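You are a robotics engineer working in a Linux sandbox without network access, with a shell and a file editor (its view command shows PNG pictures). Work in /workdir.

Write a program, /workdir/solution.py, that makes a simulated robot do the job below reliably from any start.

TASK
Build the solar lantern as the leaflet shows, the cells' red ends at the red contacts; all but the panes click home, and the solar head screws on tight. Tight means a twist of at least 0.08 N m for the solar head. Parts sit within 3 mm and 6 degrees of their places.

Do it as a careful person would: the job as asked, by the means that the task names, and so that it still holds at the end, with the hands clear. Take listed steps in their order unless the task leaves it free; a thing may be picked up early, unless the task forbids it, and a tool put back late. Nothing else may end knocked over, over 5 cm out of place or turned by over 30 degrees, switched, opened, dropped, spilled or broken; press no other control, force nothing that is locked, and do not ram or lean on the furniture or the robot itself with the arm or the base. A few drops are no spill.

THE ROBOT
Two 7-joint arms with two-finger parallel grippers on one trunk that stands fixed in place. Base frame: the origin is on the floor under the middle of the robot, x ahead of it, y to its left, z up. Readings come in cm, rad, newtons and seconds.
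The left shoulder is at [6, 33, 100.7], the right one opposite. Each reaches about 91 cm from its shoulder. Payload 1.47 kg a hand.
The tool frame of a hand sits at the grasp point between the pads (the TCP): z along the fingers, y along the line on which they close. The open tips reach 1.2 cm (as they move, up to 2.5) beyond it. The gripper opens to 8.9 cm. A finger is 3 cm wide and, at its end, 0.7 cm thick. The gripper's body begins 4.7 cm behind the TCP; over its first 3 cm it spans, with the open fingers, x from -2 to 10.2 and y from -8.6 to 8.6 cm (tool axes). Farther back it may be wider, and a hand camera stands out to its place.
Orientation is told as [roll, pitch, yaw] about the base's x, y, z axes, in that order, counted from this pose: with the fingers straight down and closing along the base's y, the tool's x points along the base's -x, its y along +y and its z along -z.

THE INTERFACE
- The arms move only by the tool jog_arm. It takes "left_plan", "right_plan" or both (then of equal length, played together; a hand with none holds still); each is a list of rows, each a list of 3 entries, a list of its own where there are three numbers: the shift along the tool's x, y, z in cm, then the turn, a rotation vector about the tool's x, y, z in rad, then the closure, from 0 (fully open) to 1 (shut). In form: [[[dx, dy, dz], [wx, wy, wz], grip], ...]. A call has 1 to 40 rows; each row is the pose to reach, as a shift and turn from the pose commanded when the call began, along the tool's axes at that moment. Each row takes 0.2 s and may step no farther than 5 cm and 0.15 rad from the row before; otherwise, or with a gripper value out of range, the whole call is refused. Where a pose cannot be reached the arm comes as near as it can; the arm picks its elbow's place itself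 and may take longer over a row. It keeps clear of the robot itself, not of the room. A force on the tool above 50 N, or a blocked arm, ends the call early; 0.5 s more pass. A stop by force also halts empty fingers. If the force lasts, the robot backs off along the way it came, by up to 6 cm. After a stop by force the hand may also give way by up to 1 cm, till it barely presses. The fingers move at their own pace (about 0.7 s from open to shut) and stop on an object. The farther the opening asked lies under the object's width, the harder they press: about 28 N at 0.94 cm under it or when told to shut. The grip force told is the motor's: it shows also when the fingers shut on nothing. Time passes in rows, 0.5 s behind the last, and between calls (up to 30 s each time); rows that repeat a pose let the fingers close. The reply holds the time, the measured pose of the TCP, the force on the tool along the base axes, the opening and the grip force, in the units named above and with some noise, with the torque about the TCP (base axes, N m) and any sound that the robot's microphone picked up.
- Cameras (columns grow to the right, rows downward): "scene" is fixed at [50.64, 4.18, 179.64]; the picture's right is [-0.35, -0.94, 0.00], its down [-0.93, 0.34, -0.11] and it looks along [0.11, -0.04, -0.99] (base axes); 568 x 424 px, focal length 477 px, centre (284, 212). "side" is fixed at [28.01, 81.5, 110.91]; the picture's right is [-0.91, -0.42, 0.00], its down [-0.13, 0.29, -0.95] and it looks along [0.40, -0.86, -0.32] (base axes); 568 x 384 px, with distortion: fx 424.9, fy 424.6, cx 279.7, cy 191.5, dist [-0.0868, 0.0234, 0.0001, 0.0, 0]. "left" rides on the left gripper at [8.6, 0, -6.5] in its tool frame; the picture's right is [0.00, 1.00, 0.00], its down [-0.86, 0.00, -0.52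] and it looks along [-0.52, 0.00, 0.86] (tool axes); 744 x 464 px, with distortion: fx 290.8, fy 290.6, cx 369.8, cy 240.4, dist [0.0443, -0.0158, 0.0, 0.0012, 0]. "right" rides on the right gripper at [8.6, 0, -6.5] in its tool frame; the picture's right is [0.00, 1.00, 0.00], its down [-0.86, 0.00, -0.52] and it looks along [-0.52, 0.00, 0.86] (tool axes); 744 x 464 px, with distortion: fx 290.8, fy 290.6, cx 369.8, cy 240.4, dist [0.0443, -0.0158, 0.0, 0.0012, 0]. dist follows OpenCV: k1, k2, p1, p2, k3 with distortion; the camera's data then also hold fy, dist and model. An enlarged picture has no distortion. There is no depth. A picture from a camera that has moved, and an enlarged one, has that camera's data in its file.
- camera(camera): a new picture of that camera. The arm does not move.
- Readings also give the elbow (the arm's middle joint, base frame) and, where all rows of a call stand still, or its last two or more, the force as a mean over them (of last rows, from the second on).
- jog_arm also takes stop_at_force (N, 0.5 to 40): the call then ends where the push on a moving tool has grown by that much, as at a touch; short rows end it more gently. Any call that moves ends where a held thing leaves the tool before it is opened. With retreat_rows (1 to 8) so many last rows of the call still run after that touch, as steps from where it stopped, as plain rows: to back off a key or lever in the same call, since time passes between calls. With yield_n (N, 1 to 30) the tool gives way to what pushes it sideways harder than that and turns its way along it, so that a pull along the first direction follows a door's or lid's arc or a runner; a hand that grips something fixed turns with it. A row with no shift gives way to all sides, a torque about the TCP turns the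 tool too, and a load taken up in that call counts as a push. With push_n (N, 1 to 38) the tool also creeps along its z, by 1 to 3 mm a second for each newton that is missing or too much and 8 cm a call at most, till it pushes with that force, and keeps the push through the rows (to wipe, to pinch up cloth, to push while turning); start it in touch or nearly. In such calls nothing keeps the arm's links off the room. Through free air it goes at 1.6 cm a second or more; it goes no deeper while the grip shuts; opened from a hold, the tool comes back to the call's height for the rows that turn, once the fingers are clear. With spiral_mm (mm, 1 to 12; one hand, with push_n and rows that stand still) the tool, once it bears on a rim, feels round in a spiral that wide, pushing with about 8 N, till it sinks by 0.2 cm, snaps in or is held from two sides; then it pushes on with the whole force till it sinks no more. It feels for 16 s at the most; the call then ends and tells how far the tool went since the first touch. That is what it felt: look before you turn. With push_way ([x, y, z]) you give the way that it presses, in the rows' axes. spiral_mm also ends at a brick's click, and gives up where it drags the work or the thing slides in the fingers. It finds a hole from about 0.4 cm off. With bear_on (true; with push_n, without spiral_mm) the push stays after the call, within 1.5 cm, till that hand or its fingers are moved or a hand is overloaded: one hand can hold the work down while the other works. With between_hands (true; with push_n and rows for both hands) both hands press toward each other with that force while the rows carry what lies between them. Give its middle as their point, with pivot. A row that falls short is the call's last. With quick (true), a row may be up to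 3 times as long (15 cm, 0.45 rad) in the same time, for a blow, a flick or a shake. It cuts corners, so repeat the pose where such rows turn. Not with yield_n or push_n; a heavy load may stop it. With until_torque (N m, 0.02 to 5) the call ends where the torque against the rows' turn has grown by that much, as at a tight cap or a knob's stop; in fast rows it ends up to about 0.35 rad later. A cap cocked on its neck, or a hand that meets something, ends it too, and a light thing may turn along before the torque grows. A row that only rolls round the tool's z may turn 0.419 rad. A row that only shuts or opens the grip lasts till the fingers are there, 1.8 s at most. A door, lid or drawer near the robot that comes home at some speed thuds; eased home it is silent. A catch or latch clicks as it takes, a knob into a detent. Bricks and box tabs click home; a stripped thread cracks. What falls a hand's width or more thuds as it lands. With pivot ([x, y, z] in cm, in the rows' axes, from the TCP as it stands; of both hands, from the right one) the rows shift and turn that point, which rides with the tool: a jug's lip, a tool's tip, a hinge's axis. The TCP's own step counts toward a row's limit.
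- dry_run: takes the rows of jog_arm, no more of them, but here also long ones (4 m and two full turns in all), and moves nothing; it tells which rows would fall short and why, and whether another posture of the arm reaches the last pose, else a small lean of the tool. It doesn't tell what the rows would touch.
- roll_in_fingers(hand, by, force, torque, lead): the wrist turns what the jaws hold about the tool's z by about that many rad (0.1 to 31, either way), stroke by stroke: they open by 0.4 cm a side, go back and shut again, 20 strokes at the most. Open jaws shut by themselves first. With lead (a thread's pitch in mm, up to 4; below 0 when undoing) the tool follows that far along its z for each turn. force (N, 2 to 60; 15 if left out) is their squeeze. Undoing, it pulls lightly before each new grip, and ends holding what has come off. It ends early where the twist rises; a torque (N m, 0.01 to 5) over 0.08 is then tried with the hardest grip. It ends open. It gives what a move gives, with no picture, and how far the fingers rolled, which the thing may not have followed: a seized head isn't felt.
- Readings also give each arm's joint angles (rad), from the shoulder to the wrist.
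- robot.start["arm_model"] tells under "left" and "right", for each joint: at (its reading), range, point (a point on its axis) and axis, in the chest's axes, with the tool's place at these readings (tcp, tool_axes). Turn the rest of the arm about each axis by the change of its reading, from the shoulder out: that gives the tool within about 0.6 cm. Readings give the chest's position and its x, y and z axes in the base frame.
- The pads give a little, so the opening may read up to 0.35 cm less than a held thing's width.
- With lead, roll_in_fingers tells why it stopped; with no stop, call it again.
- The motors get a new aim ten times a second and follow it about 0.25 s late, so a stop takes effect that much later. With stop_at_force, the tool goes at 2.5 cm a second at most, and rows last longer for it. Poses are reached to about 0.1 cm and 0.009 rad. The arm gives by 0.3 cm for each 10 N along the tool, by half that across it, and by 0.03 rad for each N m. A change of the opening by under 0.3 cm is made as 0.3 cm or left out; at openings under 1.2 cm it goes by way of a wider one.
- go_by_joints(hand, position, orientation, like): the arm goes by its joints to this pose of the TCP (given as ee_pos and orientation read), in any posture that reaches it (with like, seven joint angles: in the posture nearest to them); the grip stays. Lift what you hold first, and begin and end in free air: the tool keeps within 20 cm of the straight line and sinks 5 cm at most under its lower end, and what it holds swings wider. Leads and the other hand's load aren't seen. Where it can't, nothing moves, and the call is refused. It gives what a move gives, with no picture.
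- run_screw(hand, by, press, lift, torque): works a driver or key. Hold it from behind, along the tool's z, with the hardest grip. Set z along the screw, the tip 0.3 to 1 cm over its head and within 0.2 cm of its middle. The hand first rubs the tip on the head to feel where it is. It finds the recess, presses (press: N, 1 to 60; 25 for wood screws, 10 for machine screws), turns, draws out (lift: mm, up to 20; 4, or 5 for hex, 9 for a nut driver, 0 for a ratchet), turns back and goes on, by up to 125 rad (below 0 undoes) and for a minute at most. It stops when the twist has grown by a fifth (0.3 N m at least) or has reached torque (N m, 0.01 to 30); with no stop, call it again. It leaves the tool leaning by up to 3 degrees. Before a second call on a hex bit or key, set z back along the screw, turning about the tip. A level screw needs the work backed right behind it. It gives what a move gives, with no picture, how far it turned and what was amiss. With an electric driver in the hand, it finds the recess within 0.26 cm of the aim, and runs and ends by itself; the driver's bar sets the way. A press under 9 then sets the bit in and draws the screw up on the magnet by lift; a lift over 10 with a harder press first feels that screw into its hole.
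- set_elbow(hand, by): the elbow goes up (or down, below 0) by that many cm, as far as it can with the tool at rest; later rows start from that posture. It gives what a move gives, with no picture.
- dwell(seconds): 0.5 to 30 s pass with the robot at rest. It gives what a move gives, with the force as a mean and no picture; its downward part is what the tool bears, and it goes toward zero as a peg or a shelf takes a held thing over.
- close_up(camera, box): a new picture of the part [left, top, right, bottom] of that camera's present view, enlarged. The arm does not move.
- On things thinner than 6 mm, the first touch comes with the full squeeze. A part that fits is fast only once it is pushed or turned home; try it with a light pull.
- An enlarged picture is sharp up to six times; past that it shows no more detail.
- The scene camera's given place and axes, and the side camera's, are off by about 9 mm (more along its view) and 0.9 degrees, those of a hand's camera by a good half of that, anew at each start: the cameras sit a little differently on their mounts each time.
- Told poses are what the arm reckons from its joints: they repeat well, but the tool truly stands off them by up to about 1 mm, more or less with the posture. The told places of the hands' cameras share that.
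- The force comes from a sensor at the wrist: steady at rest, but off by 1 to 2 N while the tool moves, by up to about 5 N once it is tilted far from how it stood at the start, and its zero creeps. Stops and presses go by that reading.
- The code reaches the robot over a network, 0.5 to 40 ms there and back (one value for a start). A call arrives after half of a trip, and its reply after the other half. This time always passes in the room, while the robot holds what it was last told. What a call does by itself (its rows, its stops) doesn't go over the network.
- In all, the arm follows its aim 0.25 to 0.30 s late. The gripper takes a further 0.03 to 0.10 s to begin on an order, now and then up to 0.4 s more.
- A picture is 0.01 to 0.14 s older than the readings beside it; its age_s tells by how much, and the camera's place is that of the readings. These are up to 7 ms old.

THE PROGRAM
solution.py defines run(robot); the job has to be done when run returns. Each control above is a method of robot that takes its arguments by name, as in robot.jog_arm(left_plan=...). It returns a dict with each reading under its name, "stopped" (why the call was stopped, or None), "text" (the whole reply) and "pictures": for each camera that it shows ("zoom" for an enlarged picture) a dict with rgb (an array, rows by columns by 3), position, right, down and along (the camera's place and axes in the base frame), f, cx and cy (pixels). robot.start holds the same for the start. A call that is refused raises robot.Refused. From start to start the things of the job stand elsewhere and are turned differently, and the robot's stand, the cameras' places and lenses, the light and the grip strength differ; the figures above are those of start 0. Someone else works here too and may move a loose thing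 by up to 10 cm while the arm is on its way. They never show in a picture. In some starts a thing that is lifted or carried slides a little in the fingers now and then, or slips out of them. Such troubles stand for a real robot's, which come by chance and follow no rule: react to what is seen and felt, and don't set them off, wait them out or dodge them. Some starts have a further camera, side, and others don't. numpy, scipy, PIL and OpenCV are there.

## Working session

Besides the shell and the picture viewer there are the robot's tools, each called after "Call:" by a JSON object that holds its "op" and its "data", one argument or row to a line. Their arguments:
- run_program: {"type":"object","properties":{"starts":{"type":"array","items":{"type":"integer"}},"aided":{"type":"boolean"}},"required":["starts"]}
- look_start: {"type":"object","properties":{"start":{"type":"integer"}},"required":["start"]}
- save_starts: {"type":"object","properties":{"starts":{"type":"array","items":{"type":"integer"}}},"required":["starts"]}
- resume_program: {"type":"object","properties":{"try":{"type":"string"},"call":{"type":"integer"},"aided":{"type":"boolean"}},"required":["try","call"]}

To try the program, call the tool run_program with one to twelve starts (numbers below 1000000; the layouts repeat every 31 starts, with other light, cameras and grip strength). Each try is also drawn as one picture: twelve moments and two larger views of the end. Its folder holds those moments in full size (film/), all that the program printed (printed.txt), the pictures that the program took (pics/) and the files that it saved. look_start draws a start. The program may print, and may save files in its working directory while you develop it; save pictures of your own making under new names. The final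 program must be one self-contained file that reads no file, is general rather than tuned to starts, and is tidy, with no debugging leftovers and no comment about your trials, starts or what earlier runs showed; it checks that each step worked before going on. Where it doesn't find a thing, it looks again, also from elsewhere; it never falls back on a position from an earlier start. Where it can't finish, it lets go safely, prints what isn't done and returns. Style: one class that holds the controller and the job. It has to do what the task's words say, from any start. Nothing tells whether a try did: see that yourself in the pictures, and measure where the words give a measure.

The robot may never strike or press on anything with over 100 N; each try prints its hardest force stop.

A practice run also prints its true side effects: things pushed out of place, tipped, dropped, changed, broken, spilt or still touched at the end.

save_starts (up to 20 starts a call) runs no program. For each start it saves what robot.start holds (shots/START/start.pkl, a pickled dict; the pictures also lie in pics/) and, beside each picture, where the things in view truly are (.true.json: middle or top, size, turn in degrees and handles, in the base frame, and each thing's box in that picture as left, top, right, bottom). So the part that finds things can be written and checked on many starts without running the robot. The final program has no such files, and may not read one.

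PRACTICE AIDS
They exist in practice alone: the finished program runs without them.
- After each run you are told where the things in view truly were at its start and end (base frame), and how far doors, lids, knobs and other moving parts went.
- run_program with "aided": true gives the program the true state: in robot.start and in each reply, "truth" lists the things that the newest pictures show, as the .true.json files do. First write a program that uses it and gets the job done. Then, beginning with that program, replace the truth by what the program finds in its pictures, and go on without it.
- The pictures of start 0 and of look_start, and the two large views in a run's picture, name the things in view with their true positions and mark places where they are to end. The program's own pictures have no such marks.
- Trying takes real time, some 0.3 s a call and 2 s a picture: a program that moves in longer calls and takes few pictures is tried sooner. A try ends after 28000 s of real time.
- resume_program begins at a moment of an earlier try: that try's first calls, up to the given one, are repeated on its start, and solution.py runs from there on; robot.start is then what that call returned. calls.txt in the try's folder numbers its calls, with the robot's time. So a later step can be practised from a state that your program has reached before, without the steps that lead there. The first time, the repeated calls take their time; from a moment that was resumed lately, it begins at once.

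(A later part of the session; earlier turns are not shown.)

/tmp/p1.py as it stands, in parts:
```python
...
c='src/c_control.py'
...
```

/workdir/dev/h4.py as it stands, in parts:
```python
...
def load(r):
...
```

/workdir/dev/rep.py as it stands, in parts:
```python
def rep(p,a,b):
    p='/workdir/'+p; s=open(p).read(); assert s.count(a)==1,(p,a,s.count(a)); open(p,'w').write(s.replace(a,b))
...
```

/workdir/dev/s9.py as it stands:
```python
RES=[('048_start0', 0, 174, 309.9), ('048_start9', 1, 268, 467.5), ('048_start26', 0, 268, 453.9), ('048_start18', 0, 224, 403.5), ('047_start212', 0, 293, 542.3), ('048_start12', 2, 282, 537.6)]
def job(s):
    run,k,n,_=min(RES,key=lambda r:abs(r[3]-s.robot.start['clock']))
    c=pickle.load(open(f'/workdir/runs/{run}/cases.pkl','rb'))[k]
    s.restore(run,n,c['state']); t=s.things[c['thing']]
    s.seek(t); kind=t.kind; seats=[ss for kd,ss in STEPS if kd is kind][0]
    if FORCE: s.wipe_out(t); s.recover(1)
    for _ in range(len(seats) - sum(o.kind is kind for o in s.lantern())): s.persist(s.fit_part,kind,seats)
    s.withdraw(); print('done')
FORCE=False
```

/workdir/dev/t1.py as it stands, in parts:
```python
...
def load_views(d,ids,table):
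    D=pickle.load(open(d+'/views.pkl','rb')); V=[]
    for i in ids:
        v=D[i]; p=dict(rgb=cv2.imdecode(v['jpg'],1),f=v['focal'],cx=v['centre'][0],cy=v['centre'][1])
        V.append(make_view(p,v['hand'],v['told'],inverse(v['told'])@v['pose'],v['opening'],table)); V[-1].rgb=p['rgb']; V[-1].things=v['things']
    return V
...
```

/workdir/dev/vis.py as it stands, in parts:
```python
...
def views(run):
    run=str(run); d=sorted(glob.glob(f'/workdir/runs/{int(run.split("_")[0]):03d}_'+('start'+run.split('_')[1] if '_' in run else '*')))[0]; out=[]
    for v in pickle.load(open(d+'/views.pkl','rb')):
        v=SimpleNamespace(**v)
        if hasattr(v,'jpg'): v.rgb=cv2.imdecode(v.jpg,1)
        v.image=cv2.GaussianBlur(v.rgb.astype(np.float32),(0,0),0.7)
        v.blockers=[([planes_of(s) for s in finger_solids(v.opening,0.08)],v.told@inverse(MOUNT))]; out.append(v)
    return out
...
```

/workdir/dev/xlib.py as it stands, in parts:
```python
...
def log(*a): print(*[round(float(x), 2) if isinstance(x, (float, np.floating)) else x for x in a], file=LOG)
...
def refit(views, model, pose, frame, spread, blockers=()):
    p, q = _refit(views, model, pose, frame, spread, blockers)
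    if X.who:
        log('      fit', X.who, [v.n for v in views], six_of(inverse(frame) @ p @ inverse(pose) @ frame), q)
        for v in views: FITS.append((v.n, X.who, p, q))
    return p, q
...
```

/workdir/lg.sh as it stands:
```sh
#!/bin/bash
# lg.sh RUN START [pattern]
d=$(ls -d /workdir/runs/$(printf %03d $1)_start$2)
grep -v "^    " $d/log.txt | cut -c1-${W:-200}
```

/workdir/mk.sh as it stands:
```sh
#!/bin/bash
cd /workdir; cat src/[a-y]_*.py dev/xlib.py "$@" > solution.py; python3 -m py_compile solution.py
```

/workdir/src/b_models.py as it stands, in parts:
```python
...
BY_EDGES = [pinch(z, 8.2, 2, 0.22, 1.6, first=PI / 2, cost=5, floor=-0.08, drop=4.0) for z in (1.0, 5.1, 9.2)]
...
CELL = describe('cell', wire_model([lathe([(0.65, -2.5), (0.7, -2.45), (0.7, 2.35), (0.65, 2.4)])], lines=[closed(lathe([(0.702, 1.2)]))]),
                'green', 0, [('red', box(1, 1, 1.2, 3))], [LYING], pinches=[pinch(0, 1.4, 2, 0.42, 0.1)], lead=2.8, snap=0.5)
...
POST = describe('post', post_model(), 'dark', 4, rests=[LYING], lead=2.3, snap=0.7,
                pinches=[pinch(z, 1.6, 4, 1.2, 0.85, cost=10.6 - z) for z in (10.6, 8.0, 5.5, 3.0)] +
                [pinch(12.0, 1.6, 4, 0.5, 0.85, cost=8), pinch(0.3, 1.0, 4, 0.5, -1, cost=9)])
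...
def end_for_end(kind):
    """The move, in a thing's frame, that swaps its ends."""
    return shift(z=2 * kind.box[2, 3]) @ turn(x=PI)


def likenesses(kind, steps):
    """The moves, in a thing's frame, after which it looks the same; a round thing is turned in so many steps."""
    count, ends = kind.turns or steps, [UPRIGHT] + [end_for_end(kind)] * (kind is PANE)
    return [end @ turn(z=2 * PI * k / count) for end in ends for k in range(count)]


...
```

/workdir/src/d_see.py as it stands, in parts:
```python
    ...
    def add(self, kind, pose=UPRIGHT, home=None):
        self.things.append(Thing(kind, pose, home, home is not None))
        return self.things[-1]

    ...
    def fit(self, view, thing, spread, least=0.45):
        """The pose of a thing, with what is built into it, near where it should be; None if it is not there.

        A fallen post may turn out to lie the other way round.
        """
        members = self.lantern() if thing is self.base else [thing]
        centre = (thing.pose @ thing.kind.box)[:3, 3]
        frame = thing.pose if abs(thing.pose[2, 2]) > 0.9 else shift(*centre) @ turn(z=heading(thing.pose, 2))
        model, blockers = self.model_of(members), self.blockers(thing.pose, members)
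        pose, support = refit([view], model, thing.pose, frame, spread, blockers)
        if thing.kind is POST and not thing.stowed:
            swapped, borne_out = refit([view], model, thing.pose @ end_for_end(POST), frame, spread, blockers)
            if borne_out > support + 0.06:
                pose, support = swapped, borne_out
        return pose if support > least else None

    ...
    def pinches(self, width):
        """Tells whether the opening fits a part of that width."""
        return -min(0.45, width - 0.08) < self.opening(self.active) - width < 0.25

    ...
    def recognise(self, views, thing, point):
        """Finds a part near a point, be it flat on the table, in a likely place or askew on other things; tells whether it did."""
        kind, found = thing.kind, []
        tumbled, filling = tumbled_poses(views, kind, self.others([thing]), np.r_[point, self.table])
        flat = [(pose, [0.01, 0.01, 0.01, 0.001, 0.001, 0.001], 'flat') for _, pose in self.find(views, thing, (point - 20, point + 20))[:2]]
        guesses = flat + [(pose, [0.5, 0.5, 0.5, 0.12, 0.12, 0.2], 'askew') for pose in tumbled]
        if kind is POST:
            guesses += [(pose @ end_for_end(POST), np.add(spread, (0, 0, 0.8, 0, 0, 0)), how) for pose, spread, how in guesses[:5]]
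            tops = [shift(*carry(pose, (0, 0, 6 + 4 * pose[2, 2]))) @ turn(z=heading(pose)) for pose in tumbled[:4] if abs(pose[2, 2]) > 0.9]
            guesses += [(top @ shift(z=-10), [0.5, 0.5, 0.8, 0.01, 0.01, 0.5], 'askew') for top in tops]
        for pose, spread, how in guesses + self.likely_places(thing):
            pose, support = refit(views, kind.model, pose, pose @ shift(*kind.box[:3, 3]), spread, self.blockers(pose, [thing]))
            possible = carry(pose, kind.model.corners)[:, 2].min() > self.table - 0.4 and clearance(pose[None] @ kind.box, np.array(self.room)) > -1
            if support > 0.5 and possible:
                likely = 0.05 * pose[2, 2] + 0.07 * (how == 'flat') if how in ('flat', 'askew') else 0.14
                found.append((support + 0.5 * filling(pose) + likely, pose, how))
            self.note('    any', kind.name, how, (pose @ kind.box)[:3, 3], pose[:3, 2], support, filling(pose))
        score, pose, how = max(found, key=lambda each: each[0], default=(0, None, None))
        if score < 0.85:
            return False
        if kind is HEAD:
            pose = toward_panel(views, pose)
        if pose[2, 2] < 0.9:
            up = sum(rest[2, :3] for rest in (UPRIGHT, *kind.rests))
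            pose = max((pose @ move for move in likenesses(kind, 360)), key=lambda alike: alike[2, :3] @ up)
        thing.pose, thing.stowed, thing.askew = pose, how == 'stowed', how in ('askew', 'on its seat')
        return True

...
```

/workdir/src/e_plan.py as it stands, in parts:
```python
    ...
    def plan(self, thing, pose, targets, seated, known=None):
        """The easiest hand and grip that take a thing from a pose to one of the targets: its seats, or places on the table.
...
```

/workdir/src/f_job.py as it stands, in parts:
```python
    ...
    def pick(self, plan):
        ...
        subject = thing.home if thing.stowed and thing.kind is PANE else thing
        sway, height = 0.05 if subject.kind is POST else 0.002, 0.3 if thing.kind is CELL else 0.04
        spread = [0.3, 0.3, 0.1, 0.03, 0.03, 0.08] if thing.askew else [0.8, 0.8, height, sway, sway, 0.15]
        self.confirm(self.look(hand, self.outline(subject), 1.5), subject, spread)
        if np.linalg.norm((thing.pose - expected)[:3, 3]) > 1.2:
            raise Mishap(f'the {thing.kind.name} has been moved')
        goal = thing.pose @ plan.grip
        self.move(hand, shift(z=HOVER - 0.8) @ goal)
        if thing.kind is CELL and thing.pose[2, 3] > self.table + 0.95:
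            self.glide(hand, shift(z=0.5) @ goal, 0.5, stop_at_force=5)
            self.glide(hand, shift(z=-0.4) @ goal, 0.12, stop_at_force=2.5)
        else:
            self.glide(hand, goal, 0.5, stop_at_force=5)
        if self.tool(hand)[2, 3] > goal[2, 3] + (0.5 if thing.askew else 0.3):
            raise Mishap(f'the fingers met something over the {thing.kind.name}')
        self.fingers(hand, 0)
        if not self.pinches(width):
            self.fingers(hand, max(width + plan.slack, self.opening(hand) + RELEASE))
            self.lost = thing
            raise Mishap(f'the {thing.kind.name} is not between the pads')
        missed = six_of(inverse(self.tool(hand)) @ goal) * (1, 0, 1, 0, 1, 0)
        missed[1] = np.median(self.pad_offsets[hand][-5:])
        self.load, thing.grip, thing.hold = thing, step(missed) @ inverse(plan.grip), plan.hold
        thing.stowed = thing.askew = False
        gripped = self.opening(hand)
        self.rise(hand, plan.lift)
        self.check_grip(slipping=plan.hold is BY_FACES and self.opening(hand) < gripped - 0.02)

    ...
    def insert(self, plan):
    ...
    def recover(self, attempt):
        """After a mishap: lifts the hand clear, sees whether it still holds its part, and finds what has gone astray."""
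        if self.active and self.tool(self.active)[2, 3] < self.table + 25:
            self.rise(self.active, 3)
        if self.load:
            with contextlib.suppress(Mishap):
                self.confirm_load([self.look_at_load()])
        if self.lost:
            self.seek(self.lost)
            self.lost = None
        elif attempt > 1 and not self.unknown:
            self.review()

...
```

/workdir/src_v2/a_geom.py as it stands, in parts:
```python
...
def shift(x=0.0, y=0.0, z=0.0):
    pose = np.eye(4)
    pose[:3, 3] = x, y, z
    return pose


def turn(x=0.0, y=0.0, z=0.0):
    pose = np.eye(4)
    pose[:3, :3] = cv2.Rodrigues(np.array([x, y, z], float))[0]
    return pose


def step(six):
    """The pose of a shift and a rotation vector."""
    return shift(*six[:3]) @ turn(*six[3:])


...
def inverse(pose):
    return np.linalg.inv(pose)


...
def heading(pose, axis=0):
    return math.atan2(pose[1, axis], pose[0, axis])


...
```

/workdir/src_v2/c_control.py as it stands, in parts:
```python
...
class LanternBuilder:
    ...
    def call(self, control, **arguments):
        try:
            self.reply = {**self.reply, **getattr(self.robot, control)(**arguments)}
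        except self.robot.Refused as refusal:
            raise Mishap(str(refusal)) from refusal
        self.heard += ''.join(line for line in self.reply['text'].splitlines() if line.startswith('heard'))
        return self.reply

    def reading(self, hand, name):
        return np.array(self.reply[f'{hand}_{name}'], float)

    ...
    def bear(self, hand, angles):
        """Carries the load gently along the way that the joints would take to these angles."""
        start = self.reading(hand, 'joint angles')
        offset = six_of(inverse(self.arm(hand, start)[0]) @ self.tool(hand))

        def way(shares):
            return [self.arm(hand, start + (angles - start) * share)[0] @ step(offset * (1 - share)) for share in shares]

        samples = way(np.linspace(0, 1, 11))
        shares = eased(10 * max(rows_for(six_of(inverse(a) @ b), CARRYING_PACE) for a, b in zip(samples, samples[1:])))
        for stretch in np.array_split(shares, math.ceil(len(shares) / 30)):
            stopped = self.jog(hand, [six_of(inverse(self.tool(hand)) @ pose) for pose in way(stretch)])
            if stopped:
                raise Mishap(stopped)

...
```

View /workdir/view/m.png

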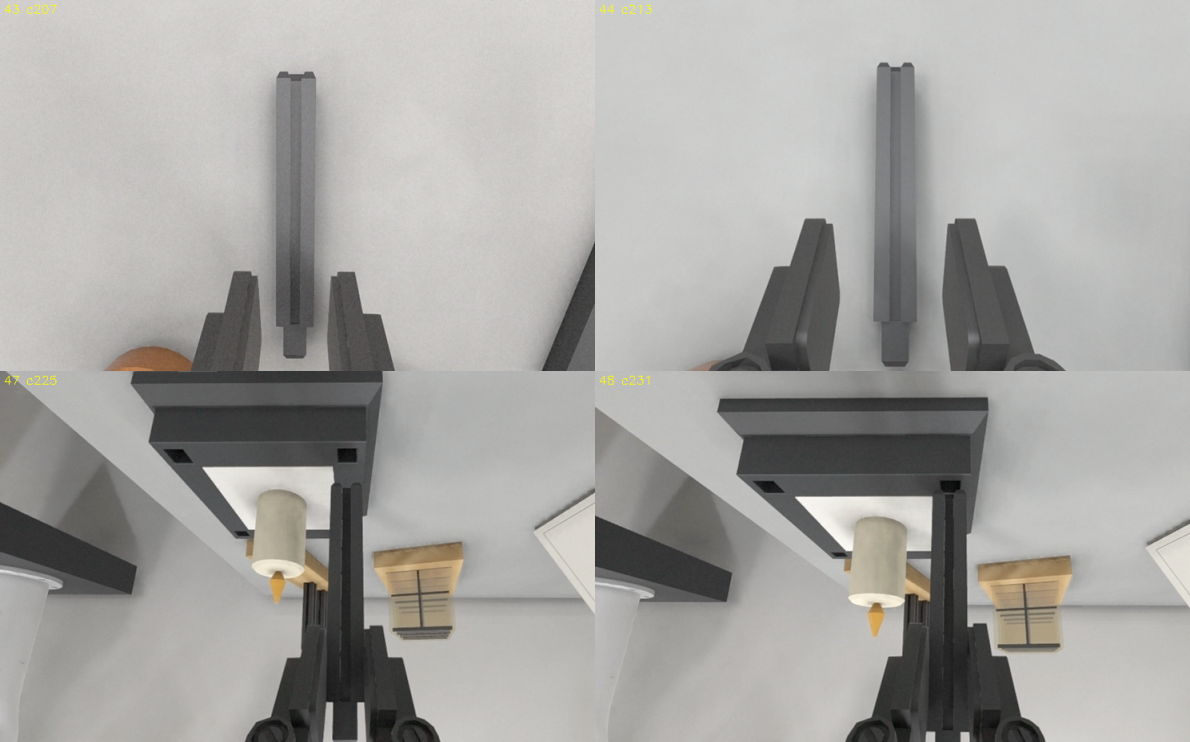

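```bash
cd /workdir && cp -r src src_v3 && cat dev/rep.py && python3 - <<'E'
import sys; sys.path.insert(0,'dev')
from rep import rep
rep('src/d_see.py', """        if thing.kind is POST and not thing.stowed:
            swapped, borne_out = refit([view], model, thing.pose @ end_for_end(POST), frame, spread, blockers)
            if borne_out > support + 0.06:
                pose, support = swapped, borne_out
""", """        for guess in reversals(pose) if thing.kind is POST and not thing.stowed else ():
            swapped, borne_out = refit([view], model, guess, frame, spread, blockers)
            if borne_out > support + 0.04:
                pose, support = swapped, borne_out
""")
rep('src/d_see.py', """            guesses += [(pose @ end_for_end(POST), np.add(spread, (0, 0, 0.8, 0, 0, 0)), how) for pose, spread, how in guesses[:5]]
""", """            guesses += [(other, np.add(spread, (0, 0, 0.5, 0, 0, 0)), how) for pose, spread, how in guesses[:5] for other in reversals(pose)]
""")
rep('src/b_models.py', """def likenesses(kind, steps):""", """def reversals(pose):
    \"\"\"The poses in which a post lies the other way round: with its ends, or with its ribs, where they were.\"\"\"
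    return [pose @ shift(z=tenon) @ end_for_end(POST) for tenon in (0, 1.6)]


def likenesses(kind, steps):""")
rep('src/f_job.py', "        elif attempt > 1 and not self.unknown:", "        elif attempt > 1 and not self.unknown and not self.load:")
rep('src/f_job.py', """        if thing.kind is CELL and thing.pose[2, 3] > self.table + 0.95:
""", """        if thing.kind is CELL and thing.pose[2, 3] > self.table + 0.95 or plan.hold in BY_EDGES and not thing.askew:
""")
rep('src/f_job.py', """        if not self.pinches(width):
            self.fingers""", """        hold = next((hold for hold in (plan.hold, *POST.pinches * (thing.kind is POST)) if self.pinches(hold.width)), None)
        if hold is None:
            self.fingers""")
rep('src/f_job.py', "step(missed) @ inverse(plan.grip), plan.hold", "step(missed) @ inverse(plan.grip), hold")
rep('src/c_control.py', """        \"\"\"Carries the load gently along the way that the joints would take to these angles.\"\"\"
""", """        \"\"\"Carries the load gently along the way that the joints would take to these angles, beginning with the elbow up.\"\"\"
        if abs(self.reading(hand, 'joint angles')[2]) > 0.3:
            self.call('set_elbow', hand=hand, by=15)
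""")
E
sed -n 1,60p dev/cs.py; cat dev/s4.py dev/s5.py dev/full.py
```

```text
def rep(p,a,b):
    p='/workdir/'+p; s=open(p).read(); assert s.count(a)==1,(p,a,s.count(a)); open(p,'w').write(s.replace(a,b))
def fn(p,name,new):
    """replace a method or function"""
    import re
    p='/workdir/'+p; s=open(p).read()
    m=re.search(r'^( *)def '+name+r'\(.*?(?=^\1(?:def |# ---|@)|^(?:def |class |# ---|@)|\Z)',s,re.S|re.M); assert m,name
    tail=m.group(0)[len(m.group(0).rstrip('\n')):]
    open(p,'w').write(s[:m.start()]+(new.strip('\n')+tail if new.strip() else '')+s[m.end():])
"""cs.py RUN_START:case ... : runs recognise (and the planner) again on saved cases"""
import sys; ARGS=sys.argv[1:]; sys.argv=['x']
exec(open('/workdir/dev/t1.py').read().split("\nif __name__")[0])
import os
def restore(f,S):
    S=dict(S); T=S.pop('things'); vars(f).update(S)
    f.things=[Thing(K[k],p,None,st_,seat=se,aim=a) for k,p,h,st_,se,a in T]
    for t,r in zip(f.things,T): t.home=None if r[2] is None else f.things[r[2]]
    f.base=f.things[0]
    for h in HANDS: f.q[h]=f.posture(h,PARK[h])
def overlay(view,model,pose):
    im=cv2.resize(np.clip(255*(view.rgb[...,::-1]/255.)**.7,0,255).astype(np.uint8),None,fx=2,fy=2,interpolation=cv2.INTER_CUBIC)
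    e=seen_edges(view,model,pose,view.blockers)
    if len(e):
        for (u,v),m in zip(project(view,carry(pose,e[:,:3]))[0],edge_errors(view,e,pose,0.02)[1]): cv2.circle(im,(int((u*2+.5)*16),int((v*2+.5)*16)),12,(0,255,0) if m>.3 else (0,0,255),-1,cv2.LINE_AA,4)
    return im
ims=[]
for a in ARGS:
    r,ks=a.split(':'); d=glob.glob(f'/workdir/runs/{int(r.split("_")[0]):03d}_start{r.split("_")[1]}')[0]; C=pickle.load(open(d+'/cases.pkl','rb'))
    for k in map(int,ks.split(',')):
        c=C[k]; f=F(st); restore(f,c['state']); t=f.things[c['thing']]; N=[]; f.note=lambda *a: N.append(a)
        V=[over_table(v,f.front,f.room) for v in load_views(d,c['ids'],f.table)]
        t0=time.time(); ok=f.recognise(V,t,c['point']); mid=(t.pose@t.kind.box)[:3,3]
        tr=sorted([o for o in c['truth'] or [] if t.kind.name.split()[-1] in o['name'].split()[-1]],key=lambda o:np.linalg.norm(o['centre'][:2]-c['point']))
        print(r,k,t.kind.name,ok,mid,t.pose[:3,2],'askew'*t.askew,[(o['centre'],o['tilt']) for o in tr[:2]],f'{time.time()-t0:.0f}s')
        if os.environ.get('V'):
            for n in sorted([n for n in N if 'any' in n[0]],key=lambda n:-n[-1]-n[-2])[:int(os.environ['V'])]: print('     ',*[np.round(x,2) if not isinstance(x,str) else x for x in n[2:]])
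        if os.environ.get('P') and ok:
            seats=[s for kd,ss in STEPS if kd is t.kind for s in ss if not any(np.linalg.norm((s-o.seat)[:2,3])<1 for o in f.lantern() if o.kind is kd)]
            seat=max(seats,key=lambda s:(f.base.pose@s)[0,3]); t0=time.time(); keep=t.pose
            for o in f.things:
                if o.kind is t.kind and o is not t and o.seat is None: o.kind=SimpleNamespace(**vars(o.kind))
            try: f.fit_part(t.kind,seats); print('     plan',f.log,f'{time.time()-t0:.0f}s')
            except Mishap as m: print('     NOPLAN',f.log,str(m)[-30:],f'{time.time()-t0:.0f}s')
            t.pose=keep
        for v in V[:3]+V[:3-len(V)]*(len(V)<3):
            im=overlay(v,t.kind.model,t.pose); c_=np.clip(project(v,mid if ok else np.r_[c['point'],78])[0]*2,150,np.array(im.shape[1::-1])-150).astype(int); ims.append(im[c_[1]-150:c_[1]+150,c_[0]-150:c_[0]+150].copy())
cv2.imwrite('/workdir/view/m.png',np.vstack([np.hstack((ims+[ims[0]*0]*6)[k:k+6]) for k in range(0,len(ims),6)]))
_bear = X.bear
def bear(s, hand, angles):
    key = (s.load.kind.name, sum(t.kind is s.load.kind for t in s.lantern()))
    if key not in s.drops or not s.inserting: return _bear(s, hand, angles)
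    s.drops.remove(key); u = s.rng.uniform(0.05, 1)
    start = s.reading(hand, 'joint angles')
    offset = six_of(inverse(s.arm(hand, start)[0]) @ s.tool(hand))
    way = lambda shares: [s.arm(hand, start + (angles - start) * share)[0] @ step(offset * (1 - share)) for share in shares]
    samples = way(np.linspace(0, 1, 11))
    shares = eased(10 * max(rows_for(six_of(inverse(a) @ b), CARRYING_PACE) for a, b in zip(samples, samples[1:])))
    k = int(u * len(shares)); shares = np.r_[shares, 1, 1, 1, 1][:k + 4]
    if len(shares) > 36:
        s.jog(hand, [six_of(inverse(s.tool(hand)) @ p) for p in way(shares[:-12][:40])]); shares = shares[len(shares[:-12][:40]):]
    rows = [[list(map(float, six[:3])), list(map(float, six[3:])), 1.0 if i < len(shares) - 4 else 1 - (s.load.hold.width + 1.0) / WIDEST]
            for i, six in enumerate(six_of(inverse(s.tool(hand)) @ p) for p in way(shares))]
    s.call('jog_arm', **{f'{hand}_plan': rows}); s.fingers(hand, 0)
    log('  MISHAP INJECT', key, round(u, 2), s.tool(hand)[:3, 3], 'call', s.n)
    raise Mishap('dropped')
X.bear = bear
X.inserting = False
_insert = X.insert
def insert(s, plan):
    s.inserting = True
    try: _insert(s, plan)
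    finally: s.inserting = False
    log('  MISHAP none: in', plan.thing.kind.name) if s.pending() else None
X.insert = insert
X.pending = lambda s: False
def job(s):
    s.rng = np.random.default_rng(int(abs(s.robot.start['left_ee_pos'][0]) * 1000) + SEED)
    s.drops = []
    s.persist(s.survey); s.persist(s.feel_table); s.persist(s.prepare_site)
    s.drops = [(k, int(n)) for k, count, many in DROPS for n in s.rng.permutation(count)[:many]]
    for kind, seats in STEPS:
        for seat in seats:
            try: s.persist(s.fit_part, kind, seats)
            except Mishap as m:
                print('FAILED', kind.name, m); log('  MISHAP FAILED'); s.lost = None; s.dump()
                if s.load: s.withdraw()
                if kind in (POST, ROOF, COVER, PANE): return
                break
    s.withdraw(); print('done')
SEED = 2
DROPS = [('post', 4, 1), ('pane', 4, 2)]
STEPS = STEPS[:5]
def job(s): s.build()
```

```bash
cd /workdir && python3 - <<'E'
import sys; sys.path.insert(0,'dev')
from rep import rep
rep('src/f_job.py', "or plan.hold in BY_EDGES and not thing.askew:", "or plan.hold.drop and not thing.askew:")
E
./mk.sh dev/full.py; cat > dev/sw.py <<'E'
import sys; ARGS=sys.argv[1:]; sys.argv=['x']
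exec(open('/workdir/dev/t1.py').read().split("\nif __name__")[0])
import re
for d in sorted(glob.glob('/workdir/runs/0[45][0-9]_start*')):
    try: L=open(d+'/log.txt').read(); FT=pickle.load(open(d+'/fits.pkl','rb')); VV=pickle.load(open(d+'/views.pkl','rb'))
    except Exception: continue
    seen=set()
    for n,who,p,q in FT:
        if who=='post' and abs(p[2,2])<0.2 and p[2,3]<75.2 and q>0.5 and n not in seen and n<len(VV) and VV[n]['opening']>2.0:
            seen.add(n); v=load_views(d,[n],74.0)[0]
            frame=shift(*(p@POST.box)[:3,3])@turn(z=heading(p,2)); sp=[0.8,0.8,0.04,0.05,0.05,0.15]
            r=[refit([v],POST.model,g,frame,sp,[]) for g in [p]+reversals(p)]
            print(d.split('/')[-1],n,np.round([x[1] for x in r],2))
E
python3 dev/sw.py 2>&1 | tail -n 70
```

```text
048_start0 57 [0.96 0.72 0.82]
048_start6 53 [0.93 0.66 0.77]
050_start9 14 [0.94 0.69 0.75]
050_start9 15 [0.94 0.69 0.77]
055_start26 14 [0.8  0.72 0.86]
055_start26 15 [0.67 0.63 0.99]
055_start26 48 [0.75 0.64 0.95]
055_start26 49 [0.76 0.73 0.96]
058_start10 39 [0.94 0.59 0.74]
058_start10 41 [0.97 0.67 0.72]
058_start10 42 [0.95 0.64 0.8 ]
058_start13 41 [0.58 0.51 0.58]
058_start13 43 [0.84 0.68 0.99]
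058_start13 44 [0.84 0.68 0.96]
058_start13 115 [0.58 0.51 0.66]
058_start13 140 [0.75 0.71 0.97]
058_start16 49 [0.99 0.67 0.77]
058_start16 51 [0.98 0.67 0.75]
058_start16 52 [0.92 0.63 0.77]
058_start17 57 [0.83 0.66 0.66]
058_start17 59 [0.96 0.76 0.8 ]
058_start17 60 [0.93 0.67 0.79]
058_start2 46 [0.9  0.76 0.78]
058_start2 48 [0.93 0.71 0.75]
058_start2 49 [0.92 0.61 0.79]
058_start4 58 [0.94 0.65 0.74]
058_start4 59 [0.94 0.63 0.77]
058_start7 56 [0.92 0.7  0.78]
058_start8 40 [0.94 0.76 0.78]
```

```bash
cd /workdir && for s in 1 4 8 13 14 16 17; do echo == $s; grep -E "INJECT|dropped" runs/058_start$s/log.txt | tr '\n' ' '; echo; python3 -c "
import pickle
C=pickle.load(open('runs/058_start$s/cases.pkl','rb')); print([(k,c['state']['things'][c['thing']][0],c['ids'][0]) for k,c in enumerate(C)])"; done; ./lg.sh 58 17 | grep -v align | tail -n 14;  ./lg.sh 58 8 | grep -v align | tail -n 14
```

```text
== 1
  MISHAP INJECT ('post', 0) 0.14 [53.31 -8.57 98.28] call 186   MISHAP 353.2 dropped 
[(0, 'post', 40), (1, 'post', 43), (2, 'post', 47), (3, 'post', 51), (4, 'post', 55), (5, 'post', 59), (6, 'post', 63)]
== 4
  MISHAP INJECT ('post', 2) 0.27 [ 54.68 -22.34  93.57] call 218   MISHAP 407.2 dropped   MISHAP INJECT ('pane', 1) 0.33 [ 57.7  -10.33 101.41] call 336   MISHAP 643.3 dropped 
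[(0, 'post', 49), (1, 'pane', 75), (2, 'pane', 78), (3, 'pane', 82), (4, 'pane', 86), (5, 'pane', 89), (6, 'pane', 93), (7, 'pane', 97)]
== 8
  MISHAP INJECT ('post', 0) 0.23 [ 55.57  -8.94 101.14] call 155   MISHAP 297.9 dropped   MISHAP INJECT ('pane', 0) 0.94 [ 63.56  -1.9  101.18] call 256   MISHAP 490.3 dropped   MISHAP INJECT ('pane', 2) 0.82 [ 58.55  -6.07 101.13] call 325   MISHAP 663.1 dropped 
[(0, 'post', 37), (1, 'pane', 59), (2, 'pane', 80), (3, 'pane', 83), (4, 'pane', 91), (5, 'pane', 94), (6, 'pane', 97), (7, 'pane', 100), (8, 'pane', 103), (9, 'pane', 106), (10, 'pane', 109)]
== 13
  MISHAP INJECT ('post', 1) 0.57 [59.3  -7.14 98.98] call 182   MISHAP 346.7 dropped 
[(0, 'post', 38)]
== 14
  MISHAP INJECT ('post', 3) 0.25 [ 56.8  -18.23  99.53] call 230   MISHAP 430.6 dropped   MISHAP INJECT ('pane', 0) 0.52 [ 65.18  -9.02 103.84] call 269   MISHAP 525.1 dropped   MISHAP INJECT ('pane', 1) 0.16 [ 64.1  -18.64 103.84] call 494   MISHAP 1021.1 dropped 
[(0, 'post', 50), (1, 'pane', 59), (2, 'pane', 63), (3, 'pane', 123), (4, 'pane', 130), (5, 'pane', 142)]
== 16
  MISHAP INJECT ('post', 0) 0.31 [ 63.47 -18.46  93.5 ] call 206   MISHAP 401.1 dropped   MISHAP INJECT ('pane', 1) 0.15 [ 62.89 -21.78 101.2 ] call 359   MISHAP 701.4 dropped   MISHAP INJECT ('pane', 2) 0.94 [ 58.86  -0.29 103.85] call 404   MISHAP 804.1 dropped 
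[(0, 'post', 41), (1, 'post', 46), (2, 'pane', 80), (3, 'pane', 92), (4, 'pane', 100), (5, 'pane', 103), (6, 'pane', 110), (7, 'pane', 113), (8, 'pane', 116), (9, 'pane', 124), (10, 'pane', 127), (11, 'pane', 134), (12, 'pane', 137), (13, 'pane', 140), (14, 'pane', 148), (15, 'pane', 151), (16, 'pane', 155), (17, 'pane', 162), (18, 'pane', 165), (19, 'pane', 172), (20, 'pane', 176), (21, 'pane', 183), (22, 'pane', 186), (23, 'pane', 193), (24, 'pane', 197), (25, 'pane', 204), (26, 'pane', 207), (27, 'pane', 214), (28, 'pane', 217), (29, 'pane', 224), (30, 'pane', 227), (31, 'pane', 234)]
== 17
  MISHAP INJECT ('post', 3) 0.25 [ 56.88 -21.3   99.47] call 250   MISHAP 467.3 dropped   MISHAP INJECT ('pane', 0) 0.52 [ 62.81  -6.77 103.79] call 315   MISHAP 605.3 dropped   MISHAP INJECT ('pane', 1) 0.16 [ 61.2  -21.67 101.15] call 398   MISHAP 808.7 dropped 
[(0, 'post', 54), (1, 'pane', 68), (2, 'pane', 72), (3, 'pane', 76), (4, 'pane', 92), (5, 'pane', 109), (6, 'pane', 120), (7, 'pane', 128), (8, 'pane', 135), (9, 'pane', 139), (10, 'pane', 142), (11, 'pane', 145)]
  seek pane [44.42 -3.91 74.18]
  seek found [47.31  0.61 74.06] [0.03 1.   0.  ]  ('lantern pane', array([47.4,  0.6, 74.1]))
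  DRAG pane left [47.89  1.15 77.46] 0.3 [-2.9  -2.75  0.  ]
  MISHAP 1269.8 the pane lies so that it cannot be taken to its place
  seek pane [45.73 -5.87 74.06]
  seek found [44.67 -1.89 74.06] [0.03 1.   0.  ]  ('lantern pane', array([44.8, -2. , 74.1]))
  MISHAP 1292.9 the pane lies so that it cannot be taken to its place
  seek pane [44.54 -6.99 74.06]
  seek found [44.71 -1.88 74.08] [-0.02 -1.    0.  ]  ('lantern pane', array([44.8, -2. , 74.1]))
  MISHAP 1312.4 the pane lies so that it cannot be taken to its place
  seek pane [44.83  3.22 74.08]
  seek found [44.69 -1.91 73.96] [-0.02 -1.    0.01]  ('lantern pane', array([44.8, -2. , 74.1]))
  MISHAP 1331.2 the pane lies so that it cannot be taken to its place
  MISHAP FAILED
  MISHAP 866.8 the pane lies so that it cannot be taken to its place
  seek pane [ 56.72 -15.48  75.13]
  seek found [ 52.45 -12.64  75.23] [-0.84  0.55  0.  ]  ('lantern pane', array([ 52.4, -12.6,  75.5]))
  MISHAP 892.0 the pane lies so that it cannot be taken to its place
  seek pane [ 56.71 -15.43  75.21]
  seek found [ 52.43 -12.64  75.23] [-0.84  0.55  0.  ]  ('lantern pane', array([ 52.4, -12.6,  75.5]))
  MISHAP 916.9 the pane lies so that it cannot be taken to its place
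  seek pane [ 56.7  -15.43  75.21]
  seek found [ 52.46 -12.67  75.26] [-0.84  0.55  0.  ]  ('lantern pane', array([ 52.4, -12.6,  75.5]))
  MISHAP 939.8 the pane lies so that it cannot be taken to its place
  seek pane [ 56.73 -15.46  75.26]
  seek found [ 52.44 -12.68  75.22] [-0.84  0.55  0.  ]  ('lantern pane', array([ 52.4, -12.6,  75.5]))
  MISHAP 963.1 the pane lies so that it cannot be taken to its place
  MISHAP FAILED
```

```bash
cd /workdir && sed -i "1s/.*/RES=[('058_start1',0,186,353.2),('058_start4',1,336,643.3),('058_start13',0,182,346.7),('058_start14',1,269,525.1),('058_start17',4,398,808.7),('058_start8',2,325,663.1)]/" dev/s9.py && ./mk.sh dev/s9.py && ./lg.sh 58 17 | grep -v align | awk '/INJECT .*pane/{p=1} p' | head -60 | cut -c1-150
```

```text
  MISHAP INJECT ('pane', 0) 0.52 [ 62.81  -6.77 103.79] call 315
  MISHAP 605.3 dropped
  seek pane [62.91 -6.81 73.93]
  seek found [ 59.11 -14.31  74.09] [0.07 1.   0.  ]  ('lantern pane', array([ 59.1, -14.5,  74.1]))
PICK pane left call 323 [ 58.76 -19.4   74.09] -> [70.61 15.39 74.1 ] cost 68.95
  MISHAP 651.2 the pane is not between the pads
  seek pane [ 58.7  -19.8   74.23]
  seek found [ 60.59 -13.95  74.08] [-0.08  1.    0.  ]  ('lantern pane', array([ 60.6, -14.2,  74.1]))
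PICK pane left call 341 [ 61.   -19.03  74.08] -> [70.61 15.39 74.1 ] cost 69.82
  MISHAP 699.3 the pane is not between the pads
  seek pane [ 60.94 -19.51  74.23]
  seek found [ 65.33 -13.9   74.04] [-0.12  0.99  0.  ]  ('lantern pane', array([ 65.4, -14.1,  74.1]))
PICK pane right call 359 [ 65.65 -26.05  74.41] -> [61.42 -1.83 77.51] cost 1.15
  touch pane [ 0.03 -0.01  2.03]
  placed pane [ 0.   -0.    0.04 -0.    0.   -0.  ]
STEP 386 fit_part pane
PICK pane right call 386 [ 66.87 -30.67  74.36] -> [56.7  -6.26 77.61] cost 1.01
  MISHAP INJECT ('pane', 1) 0.16 [ 61.2  -21.67 101.15] call 398
  MISHAP 808.7 dropped
  seek pane [ 61.15 -21.75  73.95]
  seek found [ 60.78 -18.18  75.72] [ 0.01 -0.95  0.3 ]  ('lantern pane', array([ 60.8, -18.4,  75.8]))
PICK pane right call 406 [ 60.71 -13.31  74.21] -> [56.7  -6.26 77.61] cost 15.93
  touch pane [0.18 0.02 3.88]
  placed pane [ 0.    0.    0.03 -0.    0.    0.  ]
STEP 429 fit_part pane
PICK pane right call 429 [ 67.84 -35.07  74.35] -> [56.74  2.98 77.69] cost 0.96
  touch pane [ 0.02 -0.06 -0.12]
  placed pane [-0.   -0.   -0.09  0.   -0.   -0.  ]
STEP 454 fit_part pane
  DRAG pane right [ 71.19 -13.2   76.8 ] 0.0 [-7.94 -0.95  0.  ]
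  MISHAP 979.3 the pane lies so that it cannot be taken to its place
  seek pane [ 61.97 -19.44  74.04]
  seek found [ 57.35 -14.88  74.07] [ 0.12 -0.99  0.  ]  ('lantern pane', array([ 57.4, -15.1,  74.1]))
PICK pane left call 470 [56.73 -9.82 74.07] -> [63.39 22.61 74.1 ] cost 69.17
PICK pane left call 488 [63.33 22.63 74.2 ] -> [52.2  -1.72 87.8 ] cost 20.69
  touch pane [-0.01 -0.01  9.94]
  touch pane [ 0.   -0.    9.92]
  touch pane [ 0.07 -0.07 12.75]
  MISHAP 1099.1 the pane has slipped in the hand
  seek pane [52.14 -1.8  84.14]
  seek found [44.17  1.55 74.07] [-0.05  1.    0.  ]  ('lantern pane', array([44.3,  1.4, 74.1]))
PICK pane left call 522 [44.42 -3.55 74.07] -> [52.14 -1.71 77.6 ] cost 21.82
  MISHAP 1138.3 the fingers met something over the pane
PICK pane left call 538 [44.41 -3.91 74.18] -> [52.14 -1.71 77.6 ] cost 21.96
  MISHAP 1170.9 the pane is not between the pads
  seek pane [44.42 -3.91 74.18]
  seek found [47.31  0.61 74.06] [0.03 1.   0.  ]  ('lantern pane', array([47.4,  0.6, 74.1]))
  DRAG pane left [47.89  1.15 77.46] 0.3 [-2.9  -2.75  0.  ]
  MISHAP 1269.8 the pane lies so that it cannot be taken to its place
  seek pane [45.73 -5.87 74.06]
  seek found [44.67 -1.89 74.06] [0.03 1.   0.  ]  ('lantern pane', array([44.8, -2. , 74.1]))
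  MISHAP 1292.9 the pane lies so that it cannot be taken to its place
  seek pane [44.54 -6.99 74.06]
  seek found [44.71 -1.88 74.08] [-0.02 -1.    0.  ]  ('lantern pane', array([44.8, -2. , 74.1]))
  MISHAP 1312.4 the pane lies so that it cannot be taken to its place
  seek pane [44.83  3.22 74.08]
  seek found [44.69 -1.91 73.96] [-0.02 -1.    0.01]  ('lantern pane', array([44.8, -2. , 74.1]))
  MISHAP 1331.2 the pane lies so that it cannot be taken to its place
  MISHAP FAILED
```

Call:
{"op": "resume_program", "data": {
  "try": "058_start4",
  "call": 336,
  "aided": true
}}

```text
start 4: the program ran to its end; ended at 1107 s after 200 calls; force stops 0; side effects: none; picture: runs/059_start4/film.png
truly, at the start (base frame, cm): lantern base middle [65.9, 5.1, 75.8], turned -136.0 degrees; lantern pane middle [64.5, -15.8, 79.6], turned -1.0 degrees; lantern pane middle [64.4, -20.2, 79.6], turned -1.0 degrees; lantern pane middle [64.3, -24.6, 79.6], turned -1.0 degrees; lantern pane middle [64.2, -29.0, 79.6], turned -1.0 degrees; rechargeable cell middle [44.9, 12.6, 75.2], turned -88.0 degrees; rechargeable cell middle [49.1, 12.7, 75.2], turned -88.0 degrees; battery cover middle [46.4, -5.9, 74.9], turned -20.0 degrees; electric candle middle [47.2, 24.1, 75.7], turned -116.0 degrees; corner post middle [53.9, -26.5, 80.6], turned -98.0 degrees; corner post middle [53.3, -31.3, 80.6], turned -98.0 degrees; corner post middle [52.6, -36.1, 80.6], turned -98.0 degrees; corner post middle [52.0, -40.8, 80.6], turned -98.0 degrees; lantern roof middle [61.6, 22.9, 77.0], turned 95.0 degrees; solar head middle [49.2, 35.8, 75.1], turned -165.0 degrees; post holder middle [52.9, -33.7, 75.1], turned -98.0 degrees
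truly, at the end (base frame, cm): lantern base middle [55.8, 0.0, 75.8], turned 180.0 degrees; lantern pane middle [60.4, 0.0, 82.7], turned 90.0 degrees; lantern pane middle [51.3, 0.1, 82.7], turned 90.0 degrees; lantern pane middle [55.7, -4.5, 82.7], turned 0.0 degrees; lantern pane middle [55.8, 4.7, 82.7], turned 0.0 degrees; rechargeable cell middle [55.8, 1.6, 76.3], turned 180.0 degrees; rechargeable cell middle [55.8, -1.6, 76.3], turned -180.0 degrees; battery cover middle [55.8, 0.0, 78.2], turned 0.0 degrees; electric candle middle [55.8, 0.0, 81.1], turned 50.0 degrees; corner post middle [60.4, 4.6, 82.1], turned 180.0 degrees; corner post middle [60.4, -4.6, 82.1], turned -90.0 degrees; corner post middle [51.2, -4.6, 82.1], turned -90.0 degrees; corner post middle [51.2, 4.6, 82.1], turned 180.0 degrees; lantern roof middle [61.6, 22.9, 77.0], turned 95.0 degrees; solar head middle [49.2, 35.8, 75.1], turned -165.0 degrees; post holder middle [52.9, -33.7, 75.1], turned -98.0 degrees
done
```

```bash
cd /workdir && grep -v "^      " runs/059_start4/log.txt | grep -A9 "PICK pane.*cost [0-9][0-9]" | cut -c1-150 | head -40;  ./lg.sh 59 4 | head -30 | cut -c1-130
```

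```text
PICK pane right call 356 [ 56.4  -14.56  74.68] -> [ 53.61 -11.39  74.18] cost 69.29
    357 707s jog_ r [ 56.18  -9.7  100.71] F [-0.3 -0.2  1. ] w 8.88 g 0.0 j3 -0.04  
    358 709s go_b r [ 51.83 -11.75  83.86] F [-0.5  0.   1. ] w 8.88 g 0.1 j3 -0.04  
    359 711s jog_ r [ 53.76 -10.8   81.3 ] F [-0.5 -0.2  1. ] w 8.88 g 0.0 j3 -0.02 {'stop_at_force': 8} 
    361 712s jog_ r [ 53.91 -11.01  80.58] F [-0.2  0.   0.7] w 8.88 g 0.0 j3 -0.01  
    362 715s jog_ r [ 53.91 -11.06  77.48] F [-0.1 -0.2  1. ] w 8.88 g 0.1 j3 0.01 {'stop_at_force': 5} 
    363 716s jog_ r [ 54.33 -11.22  78.36] F [-2.5 -4.7 17. ] w 5.11 g 10.4 j3 0.0  
    364 718s jog_ r [ 54.53 -11.26  78.57] F [-0.2 -0.3  0.9] w 8.83 g 0.0 j3 0.01  
  MISHAP 718.5 the pane is not between the pads
    365 720s jog_ r [ 53.92 -11.06  80.41] F [-0.1 -0.4  0.7] w 8.83 g 0.1 j3 -0.01  
--
PICK pane right call 386 [ 55.6  -15.42  74.65] -> [ 53.61 -11.39  74.18] cost 68.74
    387 784s jog_ r [ 55.65 -10.13 100.75] F [-0.4 -0.1  0.7] w 8.88 g 0.0 j3 -0.04  
    388 786s go_b r [ 52.89 -11.68  83.77] F [-0.3  0.   0.9] w 8.88 g 0.0 j3 -0.05  
    389 787s jog_ r [ 52.8  -11.73  81.2 ] F [ 0.  -0.4  0.7] w 8.88 g 0.0 j3 0.01 {'stop_at_force': 8} 
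    391 789s jog_ r [ 53.08 -11.84  80.46] F [-0.2 -0.2  0.9] w 8.88 g 0.1 j3 0.02  
    392 791s jog_ r [ 53.08 -11.78  77.36] F [-0.1 -0.6  1. ] w 8.88 g 0.0 j3 0.04 {'stop_at_force': 5} 
    393 793s jog_ r [ 53.45 -11.58  78.32] F [-0.1  2.9 16.1] w 4.97 g 24.7 j3 0.02  
    394 795s jog_ r [ 53.48 -11.57  78.3 ] F [-0.2 -0.5  1. ] w 8.88 g 0.0 j3 0.02  
  MISHAP 794.9 the pane is not between the pads
    395 796s jog_ r [ 53.1  -11.84  80.38] F [-0.3 -0.3  1. ] w 8.88 g 0.1 j3 0.02  
--
PICK pane right call 460 [ 52.2  -19.6   74.15] -> [51.37  0.04 87.87] cost 20.88
    461 962s jog_ r [ 55.31 -12.81 100.77] F [-0.1 -0.1  0.8] w 8.88 g 0.1 j3 -0.01  
    462 965s go_b r [ 51.62 -18.77  82.77] F [-0.1 -0.1  1. ] w 8.88 g 0.1 j3 0.04  
    463 967s jog_ r [ 51.74 -18.73  79.43] F [-0.2 -0.5  0.9] w 8.88 g 0.1 j3 0.04 {'stop_at_force': 8} 
    465 968s jog_ r [ 51.43 -18.74  78.73] F [-0.4  0.1  0.9] w 8.88 g 0.1 j3 0.04  
    466 970s jog_ r [ 51.61 -18.7   76.05] F [ 0.  -0.2  0.8] w 8.88 g 0.0 j3 0.04 {'stop_at_force': 5} 
    467 973s jog_ r [ 51.52 -18.76  75.19] F [-0.3  0.   1.3] w 8.88 g 0.0 j3 0.04 {'stop_at_force': 2.5} ['stopped in row 9 (right hand): touch']
    468 974s jog_ r [ 51.61 -18.7   75.46] F [-1.  -0.2  6.5] w 8.23 g 28.2 j3 0.04  
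    469 976s jog_ r [ 51.56 -18.73  79.16] F [-0.3 -0.1  0.3] w 8.23 g 27.9 j3 0.05  
    470 980s jog_ r [ 51.52 -18.82  93.06] F [-0.3 -0.3  0.7] w 8.23 g 27.6 j3 0.07  
--
PICK pane right call 506 [ 51.45   0.09 101.1 ] -> [51.37  0.04 87.87] cost 15.07
    507 1046s go_b l [ 37.07  45.03 113.01] F [ 0.9 -0.4 -0.2] w 8.88 g 0.0 j3 -0.0  
    508 1047s set_ r [ 50.19   0.21 100.18] F [-0.2  0.6  1. ] w 8.23 g 28.2 j3 0.36 {'by': 15} ['right hand out of reach, approached as far as the ar
    509 1048s jog_ r [ 50.11   0.05 100.15] F [0.  0.7 1. ] w 8.23 g 27.2 j3 0.36  
    511 1051s go_b l [ 35.93   5.21 122.86] F [ 0.6 -0.6  0.2] w 8.88 g 0.1 j3 0.01  
  align pane [ 0.1  -0.01  0.01  0.   -0.   -0.  ]
    513 1055s jog_ r [ 50.07   0.16 100.16] F [0.1 0.6 1. ] w 8.23 g 27.7 j3 0.36  
  seek pane [ 57.64 -10.29  74.03]
  seek found [54.95 -9.91 76.27] [-0.45  0.8   0.38]  ('lantern pane', array([55. , -9.9, 76.3]))
STEP 342 fit_part pane
  DRAG pane right [ 55.5  -10.91  79.36] 0.05 [-6.96 -3.94  0.  ]
  MISHAP 684.2 the pane lies so that it cannot be taken to its place
  seek pane [ 53.78 -15.98  74.32]
  seek found [ 53.71 -10.44  76.02] [-0.53  0.81  0.26]  ('lantern pane', array([ 53.8, -10.5,  76.1]))
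PICK pane right call 356 [ 56.4  -14.56  74.68] -> [ 53.61 -11.39  74.18] cost 69.29
  MISHAP 718.5 the pane is not between the pads
  seek pane [ 56.64 -14.73  74.83]
  seek found [ 54.31 -10.14  76.13] [-0.52  0.81  0.28]  ('lantern pane', array([ 54.4, -10.1,  76.2]))
  DRAG pane right [ 55.36 -10.43  79.22] 0.05 [-6.75 -4.3   0.  ]
  MISHAP 758.5 the pane lies so that it cannot be taken to its place
  seek pane [ 53.57 -16.43  74.72]
  seek found [ 52.83 -11.32  75.91] [-0.54  0.8   0.25]  ('lantern pane', array([ 52.9, -11.3,  76. ]))
PICK pane right call 386 [ 55.6  -15.42  74.65] -> [ 53.61 -11.39  74.18] cost 68.74
  MISHAP 794.9 the pane is not between the pads
  seek pane [ 55.85 -15.55  74.83]
  seek found [ 52.12 -13.63  74.01] [-0.56  0.83  0.  ]  ('lantern pane', array([ 52.2, -13.6,  74.1]))
PICK pane right call 402 [ 64.48 -24.28  74.44] -> [55.71 -4.58 77.68] cost 1.09
  align pane [-0.03 -0.02  0.17 -0.   -0.   -0.  ]
  touch pane [0.03 0.   0.02]
  placed pane [-0.   -0.   -0.06  0.   -0.    0.  ]
STEP 420 fit_part pane
PICK pane right call 420 [ 64.41 -28.76  74.43] -> [55.77  4.67 77.65] cost 1.0
  align pane [-0.15  0.06  0.05 -0.01 -0.    0.  ]
  align pane [-0.01 -0.01  0.01  0.    0.   -0.  ]
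  touch pane [ 0.06 -0.01 -0.03]
  placed pane [-0.   -0.   -0.05  0.   -0.    0.  ]
STEP 444 fit_part pane
```

Call:
{"op": "resume_program", "data": {
  "try": "058_start13",
  "call": 182,
  "aided": true
}}

```text
start 13: the program ran to its end; ended at 600 s after 121 calls; force stops 0; side effects: none; picture: runs/060_start13/film.png
truly, at the start (base frame, cm): lantern base middle [67.2, -6.5, 75.8], turned -46.0 degrees; lantern pane middle [71.9, -23.7, 79.6], turned 17.0 degrees; lantern pane middle [73.2, -27.9, 79.6], turned 17.0 degrees; lantern pane middle [74.5, -32.1, 79.6], turned 17.0 degrees; lantern pane middle [75.8, -36.3, 79.6], turned 17.0 degrees; rechargeable cell middle [55.9, 17.2, 75.2], turned -61.0 degrees; rechargeable cell middle [59.6, 19.2, 75.2], turned -61.0 degrees; battery cover middle [67.8, 36.8, 74.9], turned 64.0 degrees; electric candle middle [53.9, -4.3, 75.7], turned 78.0 degrees; corner post middle [53.8, -21.3, 80.6], turned -73.0 degrees; corner post middle [55.2, -25.8, 80.6], turned -73.0 degrees; corner post middle [56.7, -30.4, 80.6], turned -73.0 degrees; corner post middle [58.1, -35.0, 80.6], turned -73.0 degrees; lantern roof middle [72.7, 14.8, 77.0], turned -63.0 degrees; solar head middle [51.2, 29.5, 75.1], turned 107.0 degrees; cell rest middle [57.7, 18.2, 74.4], turned -61.0 degrees
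truly, at the end (base frame, cm): lantern base middle [57.7, -6.0, 75.8], turned 0.0 degrees; lantern pane middle [71.9, -23.7, 79.6], turned 17.0 degrees; lantern pane middle [73.2, -27.9, 79.6], turned 17.0 degrees; lantern pane middle [74.5, -32.1, 79.6], turned 17.0 degrees; lantern pane middle [75.8, -36.3, 79.6], turned 17.0 degrees; rechargeable cell middle [57.7, -4.5, 76.3], turned 0.0 degrees; rechargeable cell middle [57.8, -7.6, 76.3], turned 1.0 degrees; battery cover middle [57.7, -6.0, 78.2], turned 0.0 degrees; electric candle middle [57.7, -6.1, 81.1], turned -80.0 degrees; corner post middle [62.4, -10.6, 82.1], turned -89.0 degrees; corner post middle [62.3, -1.4, 82.1], turned 90.0 degrees; corner post middle [53.2, -10.7, 82.1], turned 1.0 degrees; corner post middle [53.1, -1.5, 82.1], turned -89.0 degrees; lantern roof middle [72.7, 14.8, 77.0], turned -63.0 degrees; solar head middle [51.2, 29.5, 75.1], turned 107.0 degrees; post holder middle [55.9, -28.1, 75.1], turned -73.0 degrees
done
```

Call:
{"op": "resume_program", "data": {
  "try": "058_start1",
  "call": 186,
  "aided": true
}}

```text
start 1: the program ran to its end; ended at 497 s after 75 calls; force stops 0; side effects: ln post0 is still touched; ln pane holder is still touched; picture: runs/061_start1/film.png
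truly, at the start (base frame, cm): lantern base middle [68.5, 2.8, 75.8], turned -153.0 degrees; lantern pane middle [63.6, -23.9, 79.6], turned -7.0 degrees; lantern pane middle [63.0, -28.2, 79.6], turned -7.0 degrees; lantern pane middle [62.5, -32.6, 79.6], turned -7.0 degrees; lantern pane middle [61.9, -37.0, 79.6], turned -7.0 degrees; rechargeable cell middle [56.2, 21.7, 75.2], turned -113.0 degrees; rechargeable cell middle [60.1, 20.0, 75.2], turned -113.0 degrees; battery cover middle [53.7, 5.0, 74.9], turned 92.0 degrees; electric candle middle [70.2, -15.8, 75.7], turned -18.0 degrees; corner post middle [50.5, -12.7, 80.6], turned -94.0 degrees; corner post middle [50.2, -17.5, 80.6], turned -94.0 degrees; corner post middle [49.9, -22.3, 80.6], turned -94.0 degrees; corner post middle [49.6, -27.1, 80.6], turned -94.0 degrees; lantern roof middle [73.0, 23.0, 77.0], turned 71.0 degrees; solar head middle [59.0, 37.3, 75.1], turned 74.0 degrees; post holder middle [50.0, -19.9, 75.1], turned -94.0 degrees
truly, at the end (base frame, cm): lantern base middle [55.9, 0.0, 75.8], turned 180.0 degrees; lantern pane middle [63.6, -24.0, 79.6], turned -7.0 degrees; lantern pane middle [63.0, -28.3, 79.6], turned -7.0 degrees; lantern pane middle [62.5, -32.7, 79.6], turned -7.0 degrees; lantern pane middle [61.9, -37.1, 79.6], turned -7.0 degrees; rechargeable cell middle [55.9, 1.6, 76.3], turned -180.0 degrees; rechargeable cell middle [55.9, -1.6, 76.3], turned -180.0 degrees; battery cover middle [55.9, 0.0, 78.2], turned 90.0 degrees; electric candle middle [55.9, 0.0, 81.1], turned -56.0 degrees; corner post middle [65.1, -14.1, 76.8], turned -180.0 degrees; corner post middle [50.2, -17.5, 80.6], turned -94.0 degrees; corner post middle [49.9, -22.3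, 80.6], turned -94.0 degrees; corner post middle [49.6, -27.1, 80.6], turned -94.0 degrees; lantern roof middle [73.0, 23.0, 77.0], turned 71.0 degrees; solar head middle [59.0, 37.3, 75.1], turned 74.0 degrees; pane holder middle [62.8, -30.2, 75.2], turned -97.0 degrees
EXC Mishap("stopped in row 6 (right hand): the force on the tool changed by as much as was asked; the commanded pose now lies on the row's line, as far al
```

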